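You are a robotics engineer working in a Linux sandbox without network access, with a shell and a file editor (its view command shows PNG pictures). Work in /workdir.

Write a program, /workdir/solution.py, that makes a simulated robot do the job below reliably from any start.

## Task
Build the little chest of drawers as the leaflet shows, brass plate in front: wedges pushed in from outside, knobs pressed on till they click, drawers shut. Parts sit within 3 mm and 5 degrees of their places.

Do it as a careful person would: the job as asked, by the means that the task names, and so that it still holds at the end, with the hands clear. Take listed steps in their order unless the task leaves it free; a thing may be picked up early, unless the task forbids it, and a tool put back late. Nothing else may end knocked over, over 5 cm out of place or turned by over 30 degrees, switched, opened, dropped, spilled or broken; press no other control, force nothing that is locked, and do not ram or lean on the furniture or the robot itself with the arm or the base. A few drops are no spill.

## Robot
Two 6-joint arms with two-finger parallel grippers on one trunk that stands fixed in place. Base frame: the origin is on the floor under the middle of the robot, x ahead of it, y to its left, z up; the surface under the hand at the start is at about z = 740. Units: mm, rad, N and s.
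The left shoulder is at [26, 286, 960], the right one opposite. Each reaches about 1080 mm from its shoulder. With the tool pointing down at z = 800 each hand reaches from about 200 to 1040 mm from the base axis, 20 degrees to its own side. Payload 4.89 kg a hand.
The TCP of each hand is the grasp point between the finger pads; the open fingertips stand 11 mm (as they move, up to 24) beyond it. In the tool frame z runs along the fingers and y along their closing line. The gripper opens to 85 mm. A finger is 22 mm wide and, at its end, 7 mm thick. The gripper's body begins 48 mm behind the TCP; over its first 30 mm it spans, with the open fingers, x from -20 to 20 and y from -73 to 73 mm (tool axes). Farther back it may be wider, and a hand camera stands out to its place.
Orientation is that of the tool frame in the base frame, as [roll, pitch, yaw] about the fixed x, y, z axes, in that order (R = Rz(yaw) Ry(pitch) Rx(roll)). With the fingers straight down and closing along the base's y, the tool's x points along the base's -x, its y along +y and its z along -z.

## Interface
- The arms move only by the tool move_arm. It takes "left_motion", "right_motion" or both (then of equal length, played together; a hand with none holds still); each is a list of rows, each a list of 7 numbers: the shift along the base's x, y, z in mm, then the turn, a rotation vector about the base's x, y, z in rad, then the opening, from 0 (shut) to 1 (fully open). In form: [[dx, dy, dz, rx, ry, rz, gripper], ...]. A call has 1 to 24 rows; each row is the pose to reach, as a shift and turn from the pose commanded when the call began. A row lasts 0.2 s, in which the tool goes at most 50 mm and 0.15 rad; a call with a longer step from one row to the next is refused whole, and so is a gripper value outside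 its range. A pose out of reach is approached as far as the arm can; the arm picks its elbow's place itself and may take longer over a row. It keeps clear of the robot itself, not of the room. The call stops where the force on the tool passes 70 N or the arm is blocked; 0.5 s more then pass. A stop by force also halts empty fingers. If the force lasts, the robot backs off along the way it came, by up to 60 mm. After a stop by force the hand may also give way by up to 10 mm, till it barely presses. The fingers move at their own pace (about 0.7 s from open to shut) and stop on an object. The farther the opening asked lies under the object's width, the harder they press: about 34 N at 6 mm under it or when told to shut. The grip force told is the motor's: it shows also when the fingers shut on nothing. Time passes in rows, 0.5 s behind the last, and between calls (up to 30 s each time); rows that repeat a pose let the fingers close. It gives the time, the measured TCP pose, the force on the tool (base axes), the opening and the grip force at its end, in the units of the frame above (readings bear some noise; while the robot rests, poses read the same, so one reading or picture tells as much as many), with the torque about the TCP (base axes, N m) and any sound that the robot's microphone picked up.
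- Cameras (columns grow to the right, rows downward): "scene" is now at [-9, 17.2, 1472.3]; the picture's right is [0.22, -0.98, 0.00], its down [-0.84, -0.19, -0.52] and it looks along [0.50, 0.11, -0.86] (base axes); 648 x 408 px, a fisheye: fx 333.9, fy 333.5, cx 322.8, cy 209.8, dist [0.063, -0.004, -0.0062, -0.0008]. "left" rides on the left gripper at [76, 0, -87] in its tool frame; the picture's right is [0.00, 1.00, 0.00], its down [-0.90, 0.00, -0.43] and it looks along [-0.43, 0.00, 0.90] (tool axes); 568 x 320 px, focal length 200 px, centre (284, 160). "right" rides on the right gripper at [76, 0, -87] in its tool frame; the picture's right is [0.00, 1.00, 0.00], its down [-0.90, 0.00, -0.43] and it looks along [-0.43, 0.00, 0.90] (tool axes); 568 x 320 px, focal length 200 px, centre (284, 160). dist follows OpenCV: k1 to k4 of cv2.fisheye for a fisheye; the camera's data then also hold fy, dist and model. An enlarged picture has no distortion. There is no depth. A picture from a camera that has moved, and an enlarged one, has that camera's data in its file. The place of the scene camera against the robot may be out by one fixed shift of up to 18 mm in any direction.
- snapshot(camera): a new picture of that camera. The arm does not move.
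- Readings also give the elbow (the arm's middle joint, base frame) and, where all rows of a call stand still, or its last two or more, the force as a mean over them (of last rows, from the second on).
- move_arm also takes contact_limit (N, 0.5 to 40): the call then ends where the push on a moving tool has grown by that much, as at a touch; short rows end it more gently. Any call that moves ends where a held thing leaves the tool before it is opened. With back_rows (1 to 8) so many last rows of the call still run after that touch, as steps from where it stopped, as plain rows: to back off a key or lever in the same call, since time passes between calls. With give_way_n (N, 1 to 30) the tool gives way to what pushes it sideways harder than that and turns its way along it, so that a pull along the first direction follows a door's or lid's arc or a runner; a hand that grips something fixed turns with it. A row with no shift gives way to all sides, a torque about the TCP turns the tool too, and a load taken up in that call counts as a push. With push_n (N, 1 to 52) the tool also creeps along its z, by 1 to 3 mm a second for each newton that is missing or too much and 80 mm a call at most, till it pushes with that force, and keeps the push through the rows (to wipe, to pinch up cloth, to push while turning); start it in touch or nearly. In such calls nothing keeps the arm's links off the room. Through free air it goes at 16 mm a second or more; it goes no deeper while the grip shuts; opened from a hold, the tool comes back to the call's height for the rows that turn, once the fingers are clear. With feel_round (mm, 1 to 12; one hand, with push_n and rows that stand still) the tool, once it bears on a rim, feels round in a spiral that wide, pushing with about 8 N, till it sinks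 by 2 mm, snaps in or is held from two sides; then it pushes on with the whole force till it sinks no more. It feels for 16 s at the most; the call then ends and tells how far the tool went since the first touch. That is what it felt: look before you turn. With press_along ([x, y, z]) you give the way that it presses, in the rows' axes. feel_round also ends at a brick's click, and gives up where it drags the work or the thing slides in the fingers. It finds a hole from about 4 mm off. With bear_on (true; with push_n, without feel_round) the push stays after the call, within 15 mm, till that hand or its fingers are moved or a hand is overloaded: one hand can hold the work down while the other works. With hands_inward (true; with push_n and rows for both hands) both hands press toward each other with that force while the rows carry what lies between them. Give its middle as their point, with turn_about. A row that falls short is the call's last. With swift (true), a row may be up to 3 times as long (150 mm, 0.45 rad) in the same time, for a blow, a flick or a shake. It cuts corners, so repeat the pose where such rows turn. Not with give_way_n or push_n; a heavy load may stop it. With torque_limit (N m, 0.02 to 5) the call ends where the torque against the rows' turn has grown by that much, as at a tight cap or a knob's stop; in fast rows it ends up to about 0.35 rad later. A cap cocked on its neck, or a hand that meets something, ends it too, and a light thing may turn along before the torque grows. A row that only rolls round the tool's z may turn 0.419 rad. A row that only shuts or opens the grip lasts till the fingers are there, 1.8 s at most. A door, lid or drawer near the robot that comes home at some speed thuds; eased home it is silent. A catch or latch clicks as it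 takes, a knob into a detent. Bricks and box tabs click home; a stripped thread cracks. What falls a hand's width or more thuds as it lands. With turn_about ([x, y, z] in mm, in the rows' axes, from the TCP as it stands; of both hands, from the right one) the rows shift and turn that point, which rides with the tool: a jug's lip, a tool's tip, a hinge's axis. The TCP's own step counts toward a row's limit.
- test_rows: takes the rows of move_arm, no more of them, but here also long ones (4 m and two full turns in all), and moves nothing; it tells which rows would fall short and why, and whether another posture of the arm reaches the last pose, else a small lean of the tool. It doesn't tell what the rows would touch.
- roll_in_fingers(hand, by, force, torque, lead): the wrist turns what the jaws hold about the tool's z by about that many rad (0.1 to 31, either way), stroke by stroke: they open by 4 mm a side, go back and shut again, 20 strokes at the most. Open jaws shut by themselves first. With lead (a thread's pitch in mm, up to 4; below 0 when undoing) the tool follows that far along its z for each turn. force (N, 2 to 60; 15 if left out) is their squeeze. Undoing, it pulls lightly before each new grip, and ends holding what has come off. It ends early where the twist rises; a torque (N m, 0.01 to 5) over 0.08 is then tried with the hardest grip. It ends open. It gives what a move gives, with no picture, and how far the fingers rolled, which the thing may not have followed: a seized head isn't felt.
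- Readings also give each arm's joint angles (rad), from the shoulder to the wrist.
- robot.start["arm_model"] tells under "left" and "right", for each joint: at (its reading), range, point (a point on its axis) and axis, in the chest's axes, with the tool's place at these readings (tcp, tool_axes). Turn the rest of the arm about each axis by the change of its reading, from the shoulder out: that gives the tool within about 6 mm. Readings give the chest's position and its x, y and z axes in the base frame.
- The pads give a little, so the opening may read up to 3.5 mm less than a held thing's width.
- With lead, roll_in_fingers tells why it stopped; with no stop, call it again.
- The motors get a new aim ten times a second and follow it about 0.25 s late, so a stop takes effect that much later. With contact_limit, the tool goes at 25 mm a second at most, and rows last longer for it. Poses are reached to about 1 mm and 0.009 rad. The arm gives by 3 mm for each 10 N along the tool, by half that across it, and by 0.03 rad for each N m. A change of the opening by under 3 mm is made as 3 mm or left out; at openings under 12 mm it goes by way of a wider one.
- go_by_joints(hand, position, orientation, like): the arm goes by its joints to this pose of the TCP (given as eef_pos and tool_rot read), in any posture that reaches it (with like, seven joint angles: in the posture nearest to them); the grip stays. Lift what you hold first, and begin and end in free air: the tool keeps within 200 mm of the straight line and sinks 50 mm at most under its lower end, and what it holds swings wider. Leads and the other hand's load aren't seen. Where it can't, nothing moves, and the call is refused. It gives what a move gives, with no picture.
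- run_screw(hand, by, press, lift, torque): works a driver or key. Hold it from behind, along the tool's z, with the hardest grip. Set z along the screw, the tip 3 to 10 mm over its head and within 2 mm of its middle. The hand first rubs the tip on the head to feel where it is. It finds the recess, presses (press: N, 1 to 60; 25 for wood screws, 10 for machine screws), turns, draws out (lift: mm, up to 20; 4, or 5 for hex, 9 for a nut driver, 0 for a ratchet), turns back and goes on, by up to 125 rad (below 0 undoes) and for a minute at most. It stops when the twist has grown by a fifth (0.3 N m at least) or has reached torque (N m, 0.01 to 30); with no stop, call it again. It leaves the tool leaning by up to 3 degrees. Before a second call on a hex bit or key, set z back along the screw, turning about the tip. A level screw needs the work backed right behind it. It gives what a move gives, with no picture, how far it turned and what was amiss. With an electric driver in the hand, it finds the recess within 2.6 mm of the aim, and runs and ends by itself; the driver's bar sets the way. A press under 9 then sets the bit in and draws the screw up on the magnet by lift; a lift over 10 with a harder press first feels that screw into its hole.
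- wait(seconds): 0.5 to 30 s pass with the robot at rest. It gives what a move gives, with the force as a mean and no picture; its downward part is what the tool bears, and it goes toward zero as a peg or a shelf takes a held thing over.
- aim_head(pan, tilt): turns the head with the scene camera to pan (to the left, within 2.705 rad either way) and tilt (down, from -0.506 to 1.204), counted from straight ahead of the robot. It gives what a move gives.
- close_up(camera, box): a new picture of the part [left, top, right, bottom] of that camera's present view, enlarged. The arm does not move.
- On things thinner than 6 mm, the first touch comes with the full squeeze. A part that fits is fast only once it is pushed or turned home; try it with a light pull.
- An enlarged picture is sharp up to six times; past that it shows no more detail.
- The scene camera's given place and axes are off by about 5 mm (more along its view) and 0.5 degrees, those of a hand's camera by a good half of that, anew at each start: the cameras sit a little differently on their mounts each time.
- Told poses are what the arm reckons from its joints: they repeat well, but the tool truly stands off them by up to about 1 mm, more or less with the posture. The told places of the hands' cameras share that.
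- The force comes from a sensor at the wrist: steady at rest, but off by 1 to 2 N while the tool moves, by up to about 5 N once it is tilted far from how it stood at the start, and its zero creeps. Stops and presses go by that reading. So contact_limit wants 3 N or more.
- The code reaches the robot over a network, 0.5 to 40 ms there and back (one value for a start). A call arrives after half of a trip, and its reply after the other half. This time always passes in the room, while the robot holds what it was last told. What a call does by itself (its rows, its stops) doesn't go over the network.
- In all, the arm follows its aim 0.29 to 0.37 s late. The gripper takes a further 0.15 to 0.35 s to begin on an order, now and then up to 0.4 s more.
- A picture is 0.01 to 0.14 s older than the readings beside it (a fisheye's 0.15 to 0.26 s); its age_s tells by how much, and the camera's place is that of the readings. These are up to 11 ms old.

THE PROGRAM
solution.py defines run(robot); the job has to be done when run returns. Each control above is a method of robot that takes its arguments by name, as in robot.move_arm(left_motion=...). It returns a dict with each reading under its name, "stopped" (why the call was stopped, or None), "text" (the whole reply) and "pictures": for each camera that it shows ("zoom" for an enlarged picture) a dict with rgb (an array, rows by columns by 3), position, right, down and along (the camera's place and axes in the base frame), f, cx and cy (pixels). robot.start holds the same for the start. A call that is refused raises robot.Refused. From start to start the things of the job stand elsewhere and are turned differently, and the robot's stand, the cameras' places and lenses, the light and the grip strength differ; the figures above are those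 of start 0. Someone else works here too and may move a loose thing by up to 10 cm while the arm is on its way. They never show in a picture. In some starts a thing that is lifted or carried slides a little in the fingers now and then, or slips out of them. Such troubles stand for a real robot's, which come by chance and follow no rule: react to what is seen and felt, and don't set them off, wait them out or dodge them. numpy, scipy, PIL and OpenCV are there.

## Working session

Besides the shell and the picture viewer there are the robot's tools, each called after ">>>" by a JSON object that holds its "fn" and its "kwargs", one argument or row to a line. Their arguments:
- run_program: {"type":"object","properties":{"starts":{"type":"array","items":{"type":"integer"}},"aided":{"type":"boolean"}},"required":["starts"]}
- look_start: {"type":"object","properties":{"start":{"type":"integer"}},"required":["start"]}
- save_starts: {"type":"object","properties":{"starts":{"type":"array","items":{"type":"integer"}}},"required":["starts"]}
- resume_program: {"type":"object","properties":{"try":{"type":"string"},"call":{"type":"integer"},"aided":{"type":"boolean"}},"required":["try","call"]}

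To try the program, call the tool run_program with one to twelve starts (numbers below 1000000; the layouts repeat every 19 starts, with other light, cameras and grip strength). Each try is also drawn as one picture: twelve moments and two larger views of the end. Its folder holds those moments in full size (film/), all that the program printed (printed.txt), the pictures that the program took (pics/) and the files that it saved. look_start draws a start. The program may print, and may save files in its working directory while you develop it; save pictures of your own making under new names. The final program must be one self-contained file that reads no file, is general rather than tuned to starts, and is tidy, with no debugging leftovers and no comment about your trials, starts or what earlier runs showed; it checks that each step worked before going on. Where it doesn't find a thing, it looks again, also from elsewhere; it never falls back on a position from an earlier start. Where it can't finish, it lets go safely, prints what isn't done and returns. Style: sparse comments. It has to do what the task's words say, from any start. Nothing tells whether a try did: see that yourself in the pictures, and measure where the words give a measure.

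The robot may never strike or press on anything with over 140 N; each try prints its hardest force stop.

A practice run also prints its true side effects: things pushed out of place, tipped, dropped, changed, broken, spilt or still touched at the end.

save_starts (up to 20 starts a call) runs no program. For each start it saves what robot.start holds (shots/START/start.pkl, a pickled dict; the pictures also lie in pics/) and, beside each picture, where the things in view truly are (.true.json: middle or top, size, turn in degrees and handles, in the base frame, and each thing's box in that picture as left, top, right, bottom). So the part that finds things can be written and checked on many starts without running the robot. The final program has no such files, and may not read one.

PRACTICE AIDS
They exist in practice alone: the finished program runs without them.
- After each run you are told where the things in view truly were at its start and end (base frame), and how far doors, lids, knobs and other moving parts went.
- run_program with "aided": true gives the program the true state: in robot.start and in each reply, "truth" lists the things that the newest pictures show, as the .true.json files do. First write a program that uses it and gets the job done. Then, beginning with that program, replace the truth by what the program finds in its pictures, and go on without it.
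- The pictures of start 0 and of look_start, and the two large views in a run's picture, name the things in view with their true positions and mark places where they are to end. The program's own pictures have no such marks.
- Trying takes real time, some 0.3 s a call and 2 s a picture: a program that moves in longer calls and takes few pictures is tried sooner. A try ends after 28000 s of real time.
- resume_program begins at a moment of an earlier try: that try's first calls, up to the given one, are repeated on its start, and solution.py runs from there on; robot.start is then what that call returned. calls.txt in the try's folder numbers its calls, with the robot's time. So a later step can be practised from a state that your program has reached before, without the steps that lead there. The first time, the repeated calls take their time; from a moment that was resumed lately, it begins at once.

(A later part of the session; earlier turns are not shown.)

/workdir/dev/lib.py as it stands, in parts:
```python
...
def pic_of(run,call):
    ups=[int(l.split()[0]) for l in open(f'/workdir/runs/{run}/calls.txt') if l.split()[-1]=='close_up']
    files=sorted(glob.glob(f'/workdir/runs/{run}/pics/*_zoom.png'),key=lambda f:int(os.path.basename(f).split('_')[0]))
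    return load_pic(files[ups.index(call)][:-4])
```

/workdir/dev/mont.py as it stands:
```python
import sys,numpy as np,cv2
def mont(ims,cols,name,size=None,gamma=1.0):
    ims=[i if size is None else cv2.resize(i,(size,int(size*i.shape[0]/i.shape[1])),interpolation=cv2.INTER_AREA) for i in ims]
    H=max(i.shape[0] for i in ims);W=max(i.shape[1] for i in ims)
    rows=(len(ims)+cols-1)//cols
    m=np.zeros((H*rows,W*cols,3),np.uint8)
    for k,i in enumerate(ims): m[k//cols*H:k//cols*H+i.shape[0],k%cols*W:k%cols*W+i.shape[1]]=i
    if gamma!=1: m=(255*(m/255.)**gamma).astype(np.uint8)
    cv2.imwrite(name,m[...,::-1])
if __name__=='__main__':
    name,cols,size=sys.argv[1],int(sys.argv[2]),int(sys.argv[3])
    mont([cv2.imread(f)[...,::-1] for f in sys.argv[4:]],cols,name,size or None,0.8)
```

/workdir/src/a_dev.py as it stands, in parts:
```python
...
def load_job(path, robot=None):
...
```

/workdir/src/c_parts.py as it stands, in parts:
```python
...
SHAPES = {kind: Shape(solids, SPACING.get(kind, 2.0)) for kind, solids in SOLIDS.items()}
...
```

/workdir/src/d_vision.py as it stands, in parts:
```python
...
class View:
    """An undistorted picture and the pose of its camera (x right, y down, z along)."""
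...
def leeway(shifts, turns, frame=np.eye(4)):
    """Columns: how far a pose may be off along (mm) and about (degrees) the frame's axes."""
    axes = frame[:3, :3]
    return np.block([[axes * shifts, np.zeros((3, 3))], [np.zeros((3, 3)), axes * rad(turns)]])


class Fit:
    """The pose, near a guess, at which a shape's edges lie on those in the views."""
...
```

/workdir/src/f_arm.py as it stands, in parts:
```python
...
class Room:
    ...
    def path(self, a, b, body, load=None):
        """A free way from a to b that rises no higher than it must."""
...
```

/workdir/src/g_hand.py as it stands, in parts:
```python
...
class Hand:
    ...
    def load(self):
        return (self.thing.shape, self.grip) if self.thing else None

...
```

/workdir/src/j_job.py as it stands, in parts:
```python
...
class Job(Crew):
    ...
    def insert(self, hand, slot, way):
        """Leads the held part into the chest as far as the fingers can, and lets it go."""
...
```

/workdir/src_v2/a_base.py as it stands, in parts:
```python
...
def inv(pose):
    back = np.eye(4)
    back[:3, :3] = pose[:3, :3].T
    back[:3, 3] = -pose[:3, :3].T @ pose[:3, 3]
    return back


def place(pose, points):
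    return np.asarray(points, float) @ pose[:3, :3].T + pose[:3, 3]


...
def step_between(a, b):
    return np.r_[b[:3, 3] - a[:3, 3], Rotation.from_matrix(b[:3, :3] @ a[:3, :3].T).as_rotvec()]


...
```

```bash
cd /workdir; grep -v 'TRUE\|   fit' runs/019_start46/printed.txt | sed -n 1,170p | cut -c1-220
```

```text
missing {} gone []
lens left 4 [ 0.22 -0.07 -4.35 -0.16  0.08 -0.17] [658.92 116.06 758.05] 1.42
lens right 4 [ 3.02  0.47 -5.23  0.24  0.06  0.14] [659.   116.46 758.02] 1.56
site 6.25 []
site at [656. 116. 758.] -131.37
take plinth left 0.17 [659.   116.46 758.02]
  inspect plinth 0.83 522 [-0.43 -0.46  0.06  0.09 -0.02  0.14]
  at grasp [0.51 0.7  0.05] [-0.7  0.3  1.2]
  width 51.1 [0.1 0.4 0.9]
   feel [0.21 0.16 2.14] [-0.3  0.3  1. ]
  down 0.26 [-0.3  0.3  1. ]
  inspect plinth 0.82 519 [-0.02  0.05  0.24  0.07  0.01  0.07]
== call 57 clock 119.4 real 213 cpu 34: left side
take left side left 1.06 [944.18 277.05 761.32]
  inspect left side 0.79 209 [-1.26 -2.27  0.55  0.03 -0.01  0.15]
  at grasp [-0.07 -0.59  0.24] [-1.2 -0.3  1.3]
  width 12.0 [-0.8  0.3  1.7]
  watch 22 [-1.5  -1.47 -1.41]
  measure [-0.6 -0.3  0.5  0.   0.1  0.2] [-0.  -0.4  0. ] [0.2 0.7 0. ]
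   feel [ 0.14 -0.23  1.51] [-1.3  0.4  4.6]
  entered 0 True 0.0 [0.08 0.25 1.51] [-1.3  0.4  4.6]
  measure [ 0.   0.2 -0.2 -0.  -0.1 -0.2] [-0.1  0.1 -0.1] [0.3 0.4 0.1]
  sits [ 0.34  0.19 -0.09  0.09 -0.18 -0.05]
== call 83 clock 158.3 real 282 cpu 37: right side
take right side left 0.39 [856.61 191.15 762.07]
  inspect right side 0.82 166 [-0.09  0.29 -0.01  0.03  0.03  0.25]
  at grasp [ 0.27 -0.23  0.62] [-1.4 -0.2  1.4]
  width 12.0 [-1.3 -0.4  1.6]
  watch 27 [-1.2  -1.17 -1.12]
  measure [-0.5  0.4 -0.1  0.3  0.2  0.3] [ 0.1  0.2 -0.1] [-0.   0.4  0.1]
   feel [0.54 0.05 1.46] [-0.8  0.5  4.8]
  entered 0 True 0.0 [-0.4   0.37  1.46] [-0.8  0.5  4.8]
  measure [-0.5 -0.2  0.  -0.   0.  -0.1] [-0.1 -0.1 -0.3] [0.2 0.5 0.3]
  sits [-0.04  0.02  0.31 -0.15 -0.04 -0.17]
== call 111 clock 203.1 real 356 cpu 40: partition
take partition left 0.58 [899.58 232.87 761.44]
  inspect partition 0.78 140 [ 0.04  0.29  0.14 -0.01 -0.02  0.09]
  at grasp [-0.02 -0.46 -0.18] [0.2 0.3 1.3]
  width 12.0 [0.2 0.6 1.7]
  watch 25 [-1.41 -1.34 -1.26]
  measure [-0.1 -0.3  0.   0.1 -0.1  0.3] [ 0.3 -0.4  0.1] [0.2 1.  0.2]
   feel [-0.26 -0.12  1.16] [-0.3  0.7  2.6]
  entered 0 True 0.0 [ 0.26 -0.12  1.16] [-0.3  0.7  2.6]
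  measure [-0.   0.2 -0.1  0.1  0.1 -0. ] [-0.2  0.3 -0.1] [0.3 0.8 0.1]
  sits [-0.02  0.31 -0.4   0.09  0.24 -0.22]
== call 139 clock 247.5 real 418 cpu 42: back
take back left 3.17 [957.59 174.31 749.32]
  inspect back 0.75 82 [-1.67  0.35 -0.02 -0.   -0.    0.3 ]
  at grasp [-0.52  0.09  0.15] [-0.4  0.   1.8]
  width 6.0 [ 0.  -0.4  1.5]
  watch 21 [-0.75 -0.66 -0.63]
  measure [ 0.2  0.1  0.6  0.6 -0.5  0.1] [-0.1 -0.1  0.1] [ 0.2  0.3 -0.1]
   feel [ 0.09 -1.42 54.85] [-2.4 -0.1  2.7]
  entered 0 False 0.0 [ 1.01  0.89 54.86] [-2.4 -0.1  2.7]
  measure [ 2.6  3.  -8.7 -5.1  4.4 -0. ] [8.6 7.2 0.9] [-0.5  0.5 -0.3]
  measure [ 0.1  0.1 -0.1  0.1 -0.   0. ] [0.1 0.  0.4] [-0.5  0.5 -0.7]
  watch 20 [-0.71 -0.63 -0.53]
  measure [-2.6 -2.9 -8.3 -1.1  1.  -0.1] [-0.1  0.1  0.1] [-0.2  0.4 -0.7]
  measure [-0.4 -0.4 -1.2 -0.1  0.2  0. ] [-0.  -0.   0.1] [-0.4  0.4 -0.7]
  watch 20 [-0.71 -0.59 -0.5 ]
  measure [-0.7 -0.8 -2.8 -0.2  0.2 -0. ] [ 0.1 -0.  -0.2] [-0.4  0.3 -1. ]
   feel [-0.91 -1.71 13.47] [-1.7 -1.8  1. ]
   feel [-0.56 -0.91  7.77] [-2.3 -1.1  2.2]
   feel [ 0.74 -0.01 80.67] [0.2 0.5 1.8]
   feel [ 1.19 -0.06 80.67] [-1.5  0.   0.5]
   feel [-0.31 -1.26  8.87] [-0.8  0.2  1.5]
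  entered 1 False 0.0 [0.04 0.54 8.87] [-0.8  0.2  1.5]
  watch 15 [-0.65 -0.54 -0.53]
  measure [-0.1 -0.2 -1.4 -0.1  0.1  0.3] [ 2.5  1.8 -0.2] [ 0.1  0.3 -1.1]
  watch 15 [-0.65 -0.54 -0.53]
  measure [-0.1  0.1 -0.1  0.  -0.2 -0.1] [ 0.  -0.1  0.1] [ 0.2 -0.1 -0.1]
  watch 15 [-0.65 -0.54 -0.54]
  measure [ 0.   0.1 -0.1  0.1 -0.1 -0.1] [ 0.   0.  -0.2] [-0.   0.  -0.6]
   feel [ 0.08 -0.41  2.9 ] [-2.1 -0.4  1.8]
  entered 2 True 0.0 [0.26 0.32 2.9 ] [-2.1 -0.4  1.8]
  measure [ 0.6  0.6  3.6 -1.1  1.3  1.4] [ 3.1  2.8 -0.8] [ 0.2 -0.2 -0.1]
  sits [ 3.78  0.04  5.74 -0.27 -1.57  0.84]
Setback: the back does not sit in its place
  AT call 228 Failed seat:2037 < mount:2084
missing {} gone []
  inspect back 0.0 162 [-3.42  4.6  -0.1   0.    0.01 -6.99]
  in chest back [0.15 0.18 0.49 0.73 0.71 0.48 0.24 0.22 0.23]
== call 242 clock 416.4 real 617 cpu 58: back
take back left 0.3 [700.83 101.71 792.23]
  inspect back 0.67 83 [-5.38 -1.21  0.19 -0.   -0.01  1.7 ]
  at grasp [-0.33 -0.29 -0.25] [-0.3 -0.5  0.6]
  width 6.0 [ 0.3 -1.1  0.5]
  watch 17 [-0.69 -0.59 -0.54]
  measure [ 6.2  8.1 -9.7  1.7 -1.1  0.1] [-0.1  0.5  0.4] [ 0.1  0.9 -0.5]
  measure [-0.   0.   0.1 -0.   0.1  0. ] [-0.  -0.   0.2] [ 0.   1.  -0.7]
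   feel [ 0.85 -0.9  42.49] [-1.4 -0.8  0.9]
   feel [ 1.09 -0.32 42.19] [-1.   0.7  1.7]
   feel [ 1.12 -0.48 41.39] [-0.7  0.2  1.9]
   feel [ 1.23 -0.74  9.49] [-2.3  0.8 18.3]
Setback: the left hand was stopped: it fell short
  AT call 279 Failed follow:1195 < glide:1199 < settle:1206 < feel_in:1224 < insert:1970 < mount:2081
missing {} gone []
== call 289 clock 493.5 real 712 cpu 64: back
  watch 15 [-0.64 -0.55 -0.51]
Setback: the back is not to be seen
  AT call 294 Failed measure:1688 < examine:1706 < insert:1958 < mount:2081
missing {} gone []
   feel [0.39 0.21 0.2 ] [-0.8  2.   2.5]
  down -1.7 [-0.8  2.   2.5]
  inspect back 0.69 82 [-7.36 -7.21  0.16  0.02 -0.02  0.64]
== call 313 clock 542.0 real 798 cpu 71: back
take back right 0.62 [688.09  93.29 792.58]
  inspect back 0.67 113 [-0.21  0.85  0.01  0.    0.    0.59]
  at grasp [0.2  0.24 0.22] [-0.8 -0.3  0.1]
  width 6.0 [-0.2 -0.6  0.1]
  watch 21 [-0.86 -0.82 -0.79]
  measure [ 6.8  9.3  9.7  2.9 -1.8 -0.3] [-4.5 -5.  -0.1] [-0.2  0.7 -0.2]
  measure [-0.6 -0.9  2.  -1.3  1.   0.1] [ 0.  -0.1  0. ] [-0.2  0.9 -0.3]
  watch 22 [-0.74 -0.73 -0.68]
  measure [-0.1 -0.1  0.5  0.3  0.  -0. ] [ 0.1 -0.1  0. ] [-0.4  0.7  0.1]
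  watch 22 [-0.72 -0.72 -0.67]
  measure [ -3.5  -3.9 -26.4  -1.2   0.9  -0.2] [-0.   0.1  0. ] [-0.2  0.5 -0.3]
  measure [-1.3 -1.7 -0.7 -1.7  1.6 -0.3] [-0.   0.1 -0.1] [-0.2  0.4 -0.2]
   feel [0.79 0.51 1.47] [0.6 0.1 1.9]
  entered 0 True 0.0 [-0.9   0.29  1.47] [0.6 0.1 1.9]
  measure [-0.1  0.2  0.8 -0.4 -0.1  0.1] [-2.1  0.8  0.3] [-0.1  0.   2.4]
  sits [-2.68  2.45  0.88  0.39  0.63 -0.04]
Setback: the back does not sit in its place
  AT call 351 Failed seat:2037 < mount:2084
missing {} gone []
  inspect back 0.0 163 [ 6.15 -4.31  0.14  0.   -0.   -2.19]
  in chest back [0.18 0.17 0.12 0.22 0.2  0.13 0.21 0.12 0.09]
== call 371 clock 638.2 real 923 cpu 91: back
Setback: there is no way to take the back
  AT call 371 Failed fetch:1938 < mount:2079
missing {} gone []
== call 378 clock 645.8 real 934 cpu 95: back
Setback: there is no way to take the back
  AT call 378 Failed fetch:1938 < mount:2079
missing {} gone []
== call 384 clock 651.2 real 944 cpu 98: back
Setback: there is no way to take the back
  AT call 384 Failed fetch:1938 < mount:2079
missing {} gone []
== call 390 clock 656.9 real 955 cpu 102: back
Setback: there is no way to take the back
  AT call 390 Failed fetch:1938 < mount:2079
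Not done: back, cover, wedge, wedge, shelf, shelf, drawer, drawer, drawer, drawer, knob, knob, knob, knob
```

```bash
cd /workdir; awk '/== call 139/,/== call 242/' runs/019_start46/printed.txt | uniq | cut -c1-200 | head -90; sed -n 145,175p runs/019_start46/calls.txt | cut -c1-250
```

```text
== call 139 clock 247.5 real 418 cpu 42: back
take back left 3.17 [957.59 174.31 749.32]
      TRUE [657.0, 116.0, 749.0] -131.0 left s[-63.8, 0.2, 51.0] right [63.8, -0.2, 51.0] partit[1.0, -5.7, 34.0]
  inspect back 0.75 82 [-1.67  0.35 -0.02 -0.   -0.    0.3 ]
  at grasp [-0.52  0.09  0.15] [-0.4  0.   1.8]
  width 6.0 [ 0.  -0.4  1.5]
  watch 21 [-0.75 -0.66 -0.63]
      TRUE [657.0, 116.0, 749.0] -131.0 left s[-63.8, 0.2, 51.0] right [63.8, -0.2, 51.0] partit[1.0, -5.7, 34.0] backbo[1.3, 38.2, 150.0]
   fit plinth 1 1193 0.63
   fit plinth 0 657 0.74
   fit back 1 223 0.71
   fit back 0 59 0.86
  measure [ 0.2  0.1  0.6  0.6 -0.5  0.1] [-0.1 -0.1  0.1] [ 0.2  0.3 -0.1]
   feel [ 0.09 -1.42 54.85] [-2.4 -0.1  2.7]
  entered 0 False 0.0 [ 1.01  0.89 54.86] [-2.4 -0.1  2.7]
      TRUE [665.0, 123.0, 749.0] -130.0 left s[-63.9, -0.1, 51.0] right [64.7, 0.7, 51.0] partit[-0.5, -5.6, 34.0] backbo[-6.1, 35.3, 144.0]
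   fit plinth 1 1202 0.63
   fit plinth 0 622 0.74
   fit back 1 213 0.3
   fit back 0 62 0.8
  measure [ 2.6  3.  -8.7 -5.1  4.4 -0. ] [8.6 7.2 0.9] [-0.5  0.5 -0.3]
      TRUE [665.0, 123.0, 749.0] -130.0 left s[-63.9, -0.1, 51.0] right [64.7, 0.7, 51.0] partit[-0.5, -5.6, 34.0] backbo[-6.1, 35.3, 144.0]
   fit plinth 1 1173 0.63
   fit plinth 0 632 0.71
   fit back 1 207 0.25
   fit back 0 60 0.72
  measure [ 0.1  0.1 -0.1  0.1 -0.   0. ] [0.1 0.  0.4] [-0.5  0.5 -0.7]
  watch 20 [-0.71 -0.63 -0.53]
      TRUE [665.0, 123.0, 749.0] -130.0 left s[-63.9, -0.1, 51.0] right [64.7, 0.7, 51.0] partit[-0.5, -5.6, 34.0] backbo[-6.1, 35.3, 144.0]
   fit plinth 1 1186 0.61
   fit plinth 0 628 0.72
   fit back 1 221 0.19
   fit back 0 62 0.78
  measure [-2.6 -2.9 -8.3 -1.1  1.  -0.1] [-0.1  0.1  0.1] [-0.2  0.4 -0.7]
      TRUE [665.0, 123.0, 749.0] -130.0 left s[-63.9, -0.1, 51.0] right [64.7, 0.7, 51.0] partit[-0.5, -5.6, 34.0] backbo[-6.1, 35.3, 144.0]
   fit plinth 1 1180 0.6
   fit plinth 0 644 0.71
   fit back 1 197 0.17
   fit back 0 61 0.76
  measure [-0.4 -0.4 -1.2 -0.1  0.2  0. ] [-0.  -0.   0.1] [-0.4  0.4 -0.7]
  watch 20 [-0.71 -0.59 -0.5 ]
      TRUE [665.0, 123.0, 749.0] -130.0 left s[-63.9, -0.1, 51.0] right [64.7, 0.7, 51.0] partit[-0.5, -5.6, 34.0] backbo[-6.1, 35.3, 144.0]
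   fit plinth 1 1036 0.58
   fit plinth 0 642 0.73
   fit back 1 190 0.19
   fit back 0 62 0.75
  measure [-0.7 -0.8 -2.8 -0.2  0.2 -0. ] [ 0.1 -0.  -0.2] [-0.4  0.3 -1. ]
   feel [-0.91 -1.71 13.47] [-1.7 -1.8  1. ]
   feel [-0.56 -0.91  7.77] [-2.3 -1.1  2.2]
   feel [ 0.74 -0.01 80.67] [0.2 0.5 1.8]
   feel [ 1.19 -0.06 80.67] [-1.5  0.   0.5]
   feel [-0.31 -1.26  8.87] [-0.8  0.2  1.5]
  entered 1 False 0.0 [0.04 0.54 8.87] [-0.8  0.2  1.5]
  watch 15 [-0.65 -0.54 -0.53]
      TRUE [668.0, 125.0, 749.0] -129.0 left s[-64.0, -0.4, 51.0] right [64.7, -0.4, 51.0] partit[0.8, -5.8, 34.0] backbo[-15.2, 37.9, 176.0]
   fit plinth 1 1133 0.62
   fit plinth 0 779 0.78
   fit back 1 233 0.15
   fit back 0 69 0.6
  measure [-0.1 -0.2 -1.4 -0.1  0.1  0.3] [ 2.5  1.8 -0.2] [ 0.1  0.3 -1.1]
  watch 15 [-0.65 -0.54 -0.53]
      TRUE [668.0, 125.0, 749.0] -129.0 left s[-64.0, -0.4, 51.0] right [64.7, -0.4, 51.0] partit[0.8, -5.8, 34.0] backbo[-15.2, 37.9, 176.0]
   fit plinth 1 1189 0.65
   fit plinth 0 789 0.77
   fit back 1 212 0.18
   fit back 0 63 0.57
  measure [-0.1  0.1 -0.1  0.  -0.2 -0.1] [ 0.  -0.1  0.1] [ 0.2 -0.1 -0.1]
  watch 15 [-0.65 -0.54 -0.54]
      TRUE [668.0, 125.0, 749.0] -129.0 left s[-64.0, -0.4, 51.0] right [64.7, -0.4, 51.0] partit[0.8, -5.8, 34.0] backbo[-15.2, 37.9, 176.0]
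   fit plinth 1 1011 0.55
   fit plinth 0 787 0.78
   fit back 1 165 0.19
   fit back 0 63 0.57
  measure [ 0.   0.1 -0.1  0.1 -0.1 -0.1] [ 0.   0.  -0.2] [-0.   0.  -0.6]
   feel [ 0.08 -0.41  2.9 ] [-2.1 -0.4  1.8]
  entered 2 True 0.0 [0.26 0.32 2.9 ] [-2.1 -0.4  1.8]
      TRUE [671.0, 127.0, 749.0] -128.0 left s[-64.2, -0.7, 51.0] right [64.0, -0.7, 51.0] partit[-0.1, -6.4, 34.0] backbo[18.9, 37.6, 57.0]
   fit plinth 1 967 0.56
   fit plinth 0 851 0.71
   fit back 1 54 0.24
   fit back 0 82 0.47
  measure [ 0.6  0.6  3.6 -1.1  1.3  1.4] [ 3.1  2.8 -0.8] [ 0.2 -0.2 -0.1]
  sits [ 3.78  0.04  5.74 -0.27 -1.57  0.84]
Setback: the back does not sit in its place
  AT call 228 Failed seat:2037 < mount:2084
      TRUE [671.0, 127.0, 749.0] -128.0 left s[-64.2, -0.7, 51.0] right [64.0, -0.7, 51.0] partit[-0.1, -6.4, 34.0] backbo[18.9, 37.6, 57.0]
missing {} gone []
      TRUE [671.0, 127.0, 749.0] -128.0 left s[-64.2, -0.7, 51.0] right [64.0, -0.7, 51.0] partit[-0.1, -6.4, 34.0] backbo[18.9, 37.6, 57.0]
  inspect back 0.0 162 [-3.42  4.6  -0.1   0.    0.01 -6.99]
      TRUE [671.0, 127.0, 749.0] -128.0 left s[-64.2, -0.7, 51.0] right [64.0, -0.7, 51.0] partit[-0.1, -6.4, 34.0] backbo[18.9, 37.6, 57.0]
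145 260.5 s move_arm
146 261.6 s move_arm
147 262.7 s move_arm
148 263.8 s move_arm
149 265.7 s move_arm
150 267.0 s move_arm
151 268.7 s move_arm
152 273.8 s move_arm
153 277.5 s move_arm
154 282.6 s move_arm
155 283.7 s wait
156 283.7 s close_up
157 283.8 s close_up
158 286.4 s move_arm
159 287.5 s move_arm
160 288.6 s move_arm
161 289.6 s move_arm
162 293.6 s move_arm
163 295.7 s move_arm
164 296.8 s wait
165 296.8 s close_up
166 296.8 s close_up
167 297.5 s close_up
168 297.5 s close_up
169 300.7 s move_arm
170 301.8 s wait
171 301.8 s close_up
172 301.9 s close_up
173 302.7 s close_up
174 302.7 s close_up
175 305.6 s move_arm
```

```bash
cd /workdir; sed -n 108,120p runs/019_start42/calls.txt | cut -c1-300; ls runs/019_start46/seen/*.jpg | sed -n 25,50p; grep -c . runs/019_start38/printed.txt; grep -n 'Setback\|STOPPED\|AT call' runs/019_start38/printed.txt runs/019_start54/printed.txt
```

```text
108 211.3 s wait
109 211.3 s close_up
110 213.0 s move_arm
111 214.0 s move_arm
112 215.1 s move_arm
113 216.2 s move_arm
114 218.0 s move_arm
115 219.5 s move_arm
116 220.9 s move_arm
117 222.4 s wait
118 226.9 s move_arm
119 227.9 s aim_head
120 229.1 s wait
runs/019_start46/seen/0139_partition_0.jpg
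runs/019_start46/seen/0139_partition_1.jpg
runs/019_start46/seen/0144_inspect_back.jpg
runs/019_start46/seen/0157_back_0.jpg
runs/019_start46/seen/0157_back_1.jpg
runs/019_start46/seen/0166_back_0.jpg
runs/019_start46/seen/0166_back_1.jpg
runs/019_start46/seen/0168_back_0.jpg
runs/019_start46/seen/0168_back_1.jpg
runs/019_start46/seen/0172_back_0.jpg
runs/019_start46/seen/0172_back_1.jpg
runs/019_start46/seen/0174_back_0.jpg
runs/019_start46/seen/0174_back_1.jpg
runs/019_start46/seen/0178_back_0.jpg
runs/019_start46/seen/0178_back_1.jpg
runs/019_start46/seen/0211_back_0.jpg
runs/019_start46/seen/0211_back_1.jpg
runs/019_start46/seen/0215_back_0.jpg
runs/019_start46/seen/0215_back_1.jpg
runs/019_start46/seen/0219_back_0.jpg
runs/019_start46/seen/0219_back_1.jpg
runs/019_start46/seen/0228_back_0.jpg
runs/019_start46/seen/0228_back_1.jpg
runs/019_start46/seen/0236_overview.jpg
runs/019_start46/seen/0239_lost_back.jpg
runs/019_start46/seen/0242_in_chest.jpg
639
runs/019_start38/printed.txt:32:  STOPPED 63 stopped in row 6 (left hand): the held thing left the tool; the commanded pose is now the measured one
runs/019_start38/printed.txt:33:Setback: the plinth slipped out of the left hand
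runs/019_start38/printed.txt:34:  AT call 63 Failed follow:1191 < travel:1500 < set_down:1759 < bring:1774 < carry:1791 < site_plinth:1911 < take_stock:2130
runs/019_start38/printed.txt:267:  STOPPED 317 stopped in row 1 (right hand): the force on the tool passed its limit at 70 N (the readings are from after the stop); the commanded pose is now the measured one
runs/019_start38/printed.txt:268:Setback: the right hand was stopped: stopped in row 1 (right hand): the force on the tool passed its limit at 70 N (the readings are from after the stop); the commanded pose is now the measured one
runs/019_start38/printed.txt:269:  AT call 317 Failed follow:1195 < set_fingers:1244 < grasp:1735 < take:1746 < fetch:1940 < mount:2079
```

```bash
cd /workdir; S=runs/019_start46/seen; python3 dev/mont.py pics/m.png 3 600 $S/0157_back_0.jpg $S/0157_back_1.jpg $S/0166_back_0.jpg $S/0166_back_1.jpg $S/0172_back_1.jpg $S/0211_back_1.jpg; sed -n 255,290p runs/019_start38/printed.txt | grep -v TRUE | cut -c1-200;  sed -n 20,60p runs/019_start38/printed.txt | grep -v TRUE | cut -c1-200
```

```text
   fit plinth 1 217 0.71
   fit plinth 0 152 0.77
   fit wedge 1 108 0.74
   fit wedge 0 24 0.9
  measure [ 0.3  0.9  0.4 -0.9  0.1  0.3] [ 1.4 -0.1 -0. ] [ 0.9 -0.6  0.2]
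  sits [-0.99 -1.46  0.48  0.03 -0.96  0.2 ]
== call 307 clock 519.9 real 710 cpu 64: shelf
take shelf right 1.26 [ 463.92 -312.89  740.11]
  inspect shelf 0.76 156 [-0.34  0.35  0.71 -0.01  0.02 -0.15]
  at grasp [ 0.16  0.1  -0.22] [-0.4  0.3  0.3]
  STOPPED 317 stopped in row 1 (right hand): the force on the tool passed its limit at 70 N (the readings are from after the stop); the commanded pose is now the measured one
Setback: the right hand was stopped: stopped in row 1 (right hand): the force on the tool passed its limit at 70 N (the readings are from after the stop); the commanded pose is now the measured one
  AT call 317 Failed follow:1195 < set_fingers:1244 < grasp:1735 < take:1746 < fetch:1940 < mount:2079
missing {} gone ['shelf']
  inspect shelf 0.78 197 [-1.24  0.68  0.61 -0.01 -0.01  0.22]
== call 328 clock 554.0 real 759 cpu 70: shelf
take shelf left 1.27 [ 309.43 -327.65  740.49]
  inspect shelf 0.69 156 [ 1.02 -0.04  0.06  0.03  0.01 -0.15]
  at grasp [ 0.48  0.31 -0.05] [-0.1 -0.3  0.6]
  width 58.4 [ 0.  -0.4  0.3]
  watch 7 [-1.1  -1.07 -0.87]
   fit plinth 1 439 0.54
   fit plinth 0 233 0.79
   fit shelf 1 117 0.72
   fit shelf 0 132 0.72
  measure [ 0.5 -0.3  0.1  0.1  0.   0. ] [ 0.7 -0.7 -0. ] [-1.   0.7 -0.4]
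  inspect wedge 0.85 198 [-1.32 -0.17  0.39 -0.01 -0.01 -0.57]
  at grasp [-0.75 -0.29 -0.07] [-0.8  0.6  0.8]
  width 14.0 [-0.5  0.6  0.9]
   feel [0.1  0.03 2.19] [-0.5  0.2  1.1]
  down 0.17 [-0.5  0.2  1.1]
  inspect wedge 0.84 207 [-0.19 -0.03  0.31 -0.01 -0.01 -0.02]
take plinth left 0.16 [412.28  33.52 758.06]
  inspect plinth 0.77 534 [ 0.44  0.18  0.02 -0.02  0.02  0.03]
  at grasp [0.61 0.02 0.21] [0.8 0.5 1. ]
  width 51.2 [-0.4  1.1  0.9]
  STOPPED 63 stopped in row 6 (left hand): the held thing left the tool; the commanded pose is now the measured one
Setback: the plinth slipped out of the left hand
  AT call 63 Failed follow:1191 < travel:1500 < set_down:1759 < bring:1774 < carry:1791 < site_plinth:1911 < take_stock:2130
missing {} gone []
site 6.41 []
site at [512.  20. 758.] -92.5
take plinth left 0.16 [498.95  12.21 757.91]
  inspect plinth 0.78 534 [-0.02 -0.08  0.37  0.01  0.02  0.04]
  at grasp [ 0.35 -0.32  0.01] [-0.3  0.1  1. ]
  width 51.6 [-0.1  0.9  1. ]
   feel [0.13 0.21 2.58] [-0.2  0.3 -1.9]
  down 0.69 [-0.2  0.3 -1.9]
  inspect plinth 0.78 536 [ 0.43  0.09  0.19  0.03  0.   -0.61]
== call 88 clock 167.2 real 279 cpu 39: left side
take left side left 0.16 [447.59 304.57 762.64]
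  inspect left side 0.68 159 [ 0.81  0.79 -0.3   0.02 -0.02 -0.31]
  at grasp [-0.06 -0.53  0.41] [0.1 0.4 1.3]
  width 12.0 [0.1 0.4 1.4]
  watch 18 [-0.99 -0.89 -0.89]
   fit plinth 1 359 0.8
```

View /workdir/pics/m.png

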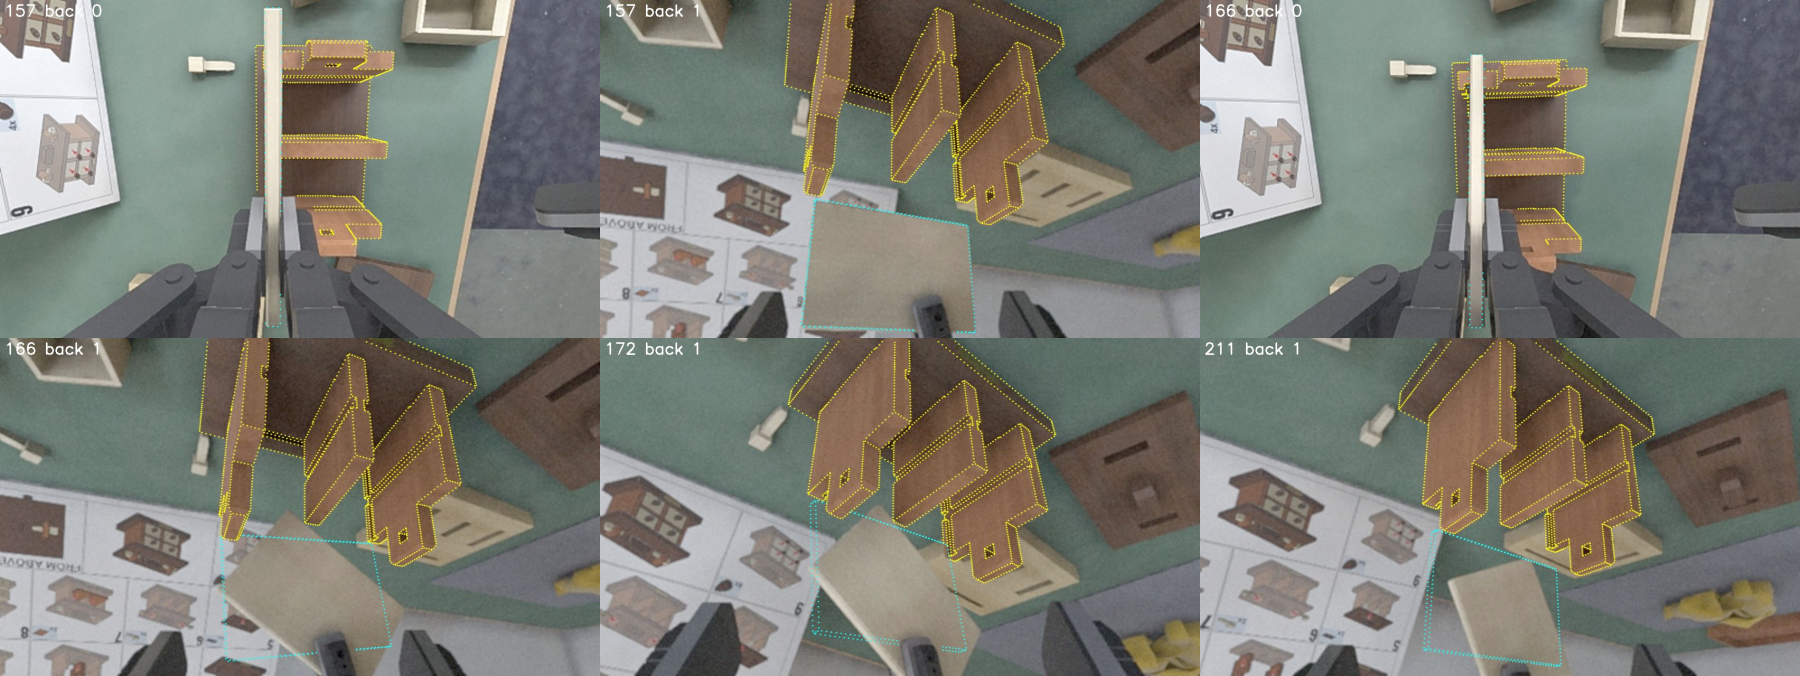

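```bash
cd /workdir; cat dev/replay.py; cat dev/lib.py; grep -n 'take shelf' -A3 runs/019_start38/printed.txt | grep -v TRUE | cut -c1-200; S=runs/019_start38/seen; ls $S/03[0-3]*.jpg; python3 dev/mont.py pics/m.png 3 620 $S/031*inspect_shelf.jpg $S/032*overview.jpg $S/032*inspect_shelf.jpg
```

```text
import sys; sys.path.insert(0,'dev')
from lib import *
import lib
def stage(job,run,calls,widths):
    """calls: {hand: call}; makes look() return the stored pictures"""
    for hand,call in calls.items():
        p=pic_of(run,call); tool=camera_pose(p)@inv(hand.mount)
        job.link.readings[hand.name+'_eef_pos']=tool[:3,3].tolist(); job.link.readings[hand.name+'_tool_rot']=Rotation.from_matrix(tool[:3,:3]).as_euler('xyz').tolist()
        job.link.readings[hand.name+'_grip_width']=widths[hand]; hand.opening=widths[hand]; hand.aim=hand.pose
    pics={h.name:pic_of(run,c) for h,c in calls.items()}
    job.link.close_up=lambda cam,box:pics[cam]; job.link.rested=True
IMS=[]
lib.show=lambda name,view,items:IMS.append(overlay(view,items,2))
import glob,os
_here=os.path.dirname(os.path.abspath(__file__))
for _f in sorted(glob.glob(_here+'/../src/*.py')): exec(compile(open(_f).read(),_f,'exec'))
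import pickle,sys,time
from mont import mont
def overlay(view,items,scale=2,gamma=.75,others=()):
    im=cv2.resize((255*(view.rgb/255.)**gamma).astype(np.uint8),None,fx=scale,fy=scale,interpolation=cv2.INTER_CUBIC)
    for k,(shape,pose) in enumerate(items):
        px,_,_=visible_edges(view,shape,pose,[o for j,o in enumerate(items) if j!=k]+list(others))
        col=[(0,255,255),(255,255,0),(255,0,255),(0,255,0),(60,60,255)][k%5]
        for u,v in px: cv2.circle(im,(int((u*scale-.5)*16),int((v*scale-.5)*16)),12,col,-1,cv2.LINE_AA,4)
    return im
np.set_printoptions(precision=2,suppress=True,linewidth=160)
import json
from PIL import Image
def load_pic(path):
    d=json.load(open(path+'.json')); d['rgb']=np.array(Image.open(path+'.png').convert('RGB'))
    return d
def pic_of(run,call):
    ups=[int(l.split()[0]) for l in open(f'/workdir/runs/{run}/calls.txt') if l.split()[-1]=='close_up']
    files=sorted(glob.glob(f'/workdir/runs/{run}/pics/*_zoom.png'),key=lambda f:int(os.path.basename(f).split('_')[0]))
    return load_pic(files[ups.index(call)][:-4])
263:take shelf right 1.26 [ 463.92 -312.89  740.11]
265-  inspect shelf 0.76 156 [-0.34  0.35  0.71 -0.01  0.02 -0.15]
266-  at grasp [ 0.16  0.1  -0.22] [-0.4  0.3  0.3]
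--
278:take shelf left 1.27 [ 309.43 -327.65  740.49]
280-  inspect shelf 0.69 156 [ 1.02 -0.04  0.06  0.03  0.01 -0.15]
281-  at grasp [ 0.48  0.31 -0.05] [-0.1 -0.3  0.6]
--
320:take shelf right 1.28 [ 550.67 -303.29  740.45]
322-  inspect shelf 0.78 156 [-0.03  0.03  0.4   0.    0.01 -0.  ]
323-  at grasp [-0.14 -0.1  -0.13] [-0.8 -0.2  0.4]
runs/019_start38/seen/0307_wedge_0.jpg
runs/019_start38/seen/0307_wedge_1.jpg
runs/019_start38/seen/0311_inspect_shelf.jpg
runs/019_start38/seen/0325_overview.jpg
runs/019_start38/seen/0328_inspect_shelf.jpg
runs/019_start38/seen/0333_inspect_shelf.jpg
```

View /workdir/pics/m.png

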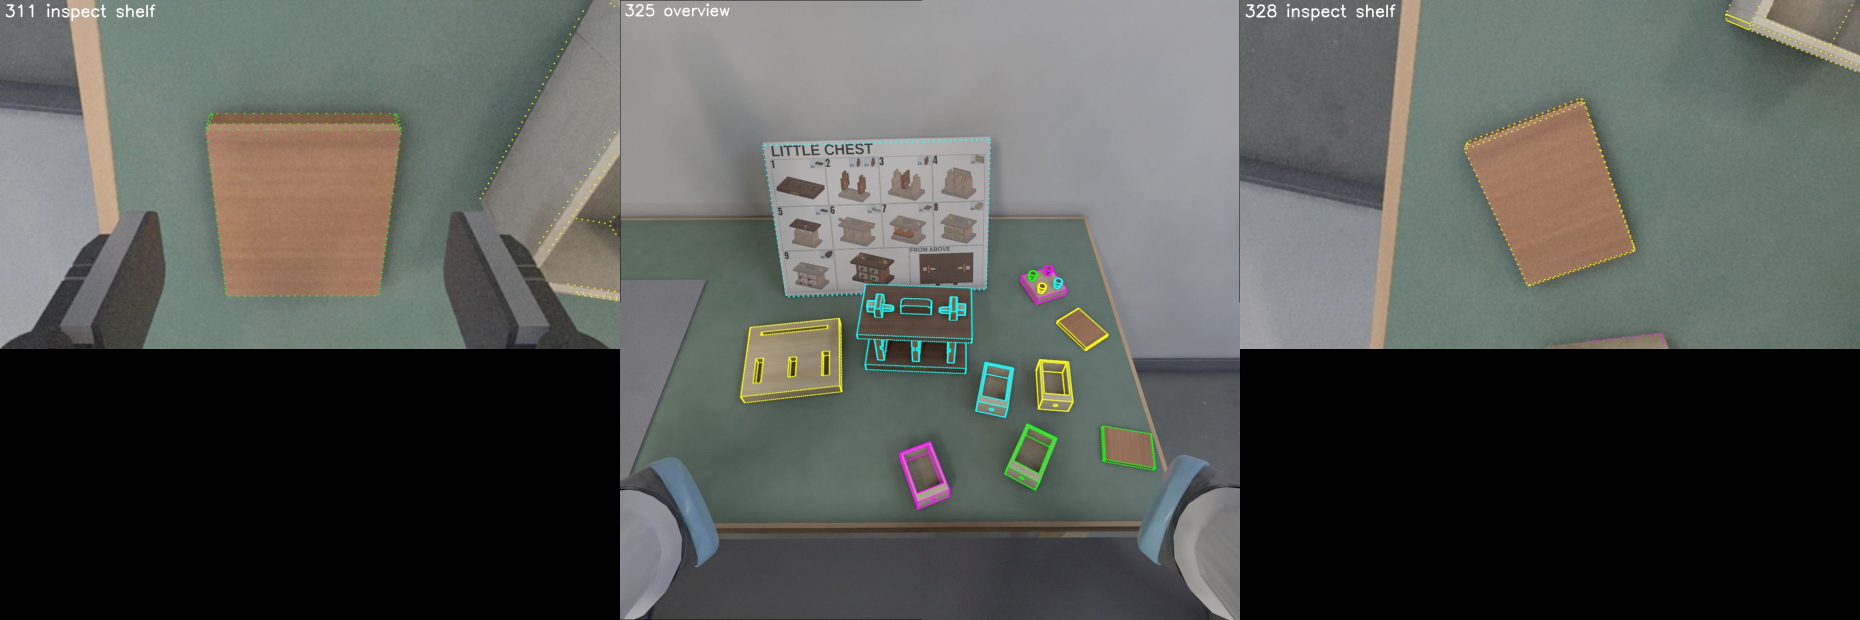

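```bash
cd /workdir; cat > dev/t27.py <<'EOF'
import sys; sys.path.insert(0,'dev')
from replay import *
run='019_start46'
job=load_job(f'runs/{run}/state139.pkl')
L,R=job.hands
for call,k,hand in ((156,0,L),(157,1,R)):
    vp,poses=pickle.load(open(f'runs/{run}/seen/0157_back_{k}.pkl','rb'))
    v=View(pic_of(run,call)); v.pose=vp
    back,chest=poses
    members=[(s,chest@p) for s,p in job.scene.built]+[(SHAPES['back'],back)]
    for i,(s,p) in enumerate(members):
        f=Fit([v],s,p,leeway((2,2,2),(2,2,2)),members[:i]+members[i+1:],search=False)
        rel=inv(chest)@f.pose
        print(k,i,f.count,round(f.match,2),step_between(inv(chest)@p,rel)*[1,1,1,57,57,57], 'top',place(rel,[[0,38,82]]) if i in(1,2) else place(rel,[[-61,0,-3],[61,0,-3]]) if i==4 else '')
EOF
timeout 300 python3 dev/t27.py; grep -h -A12 '^== .*: back' runs/01[6-9]*/printed.txt | grep 'take\|entered\|feel' | cut -c1-150
```

```text
0 0 160 0.74 [-0.1   0.18  0.73 -0.3   0.21 -0.14] top 
0 1 284 0.57 [ 0.09  0.07  0.43  0.04 -0.07  0.18] top [[-64.13  38.01  82.46]]
0 2 232 0.78 [ 0.02 -0.21 -0.33 -0.17  0.   -0.03] top [[64.05 38.04 81.56]]
0 3 153 0.63 [-0.04 -0.05  0.01 -0.03  0.09 -0.04] top 
0 4 82 0.77 [ 0.15  0.   -0.02 -0.   -0.2  -0.02] top [[-61.2   38.76 108.97]
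 [ 60.8   38.89 108.17]]
1 0 193 0.71 [-0.1   0.06  0.15 -0.07  0.08  0.07] top 
1 1 461 0.61 [ 0.54 -0.55  0.38 -0.08 -0.16  0.17] top [[-63.81  37.56  82.33]]
1 2 263 0.67 [-0.11  0.29 -0.05 -0.06  0.06 -0.3 ] top [[64.18 38.39 81.91]]
1 3 275 0.66 [ 0.28 -0.14 -0.01  0.05  0.04 -0.24] top 
1 4 243 0.69 [ 0.01  0.29 -0.06  0.62  0.1   0.35] top [[-61.35  38.69 109.26]
 [ 60.64  39.62 107.82]]
take rack left 1.39 [881.14 195.11 761.91]
take back left 0.93 [912.72 145.45 748.68]
take back left 2.86 [909.39 146.07 748.6 ]
take back left 4.82 [907.35 146.31 748.62]
take back right 6.33 [907.16 147.3  748.59]
take back left 2.03 [958.62 174.39 749.11]
take back left 1.07 [894.13 109.15 749.28]
take back left 3.05 [960.18 125.81 749.42]
take back left 0.29 [536.98 255.85 750.64]
take back left 3.17 [957.59 174.31 749.32]
take back left 0.3 [700.83 101.71 792.23]
take back right 0.62 [688.09  93.29 792.58]
Setback: there is no way to take the back
Setback: there is no way to take the back
Setback: there is no way to take the back
Setback: there is no way to take the back
take back left 3.12 [961.34 127.26 749.34]
```

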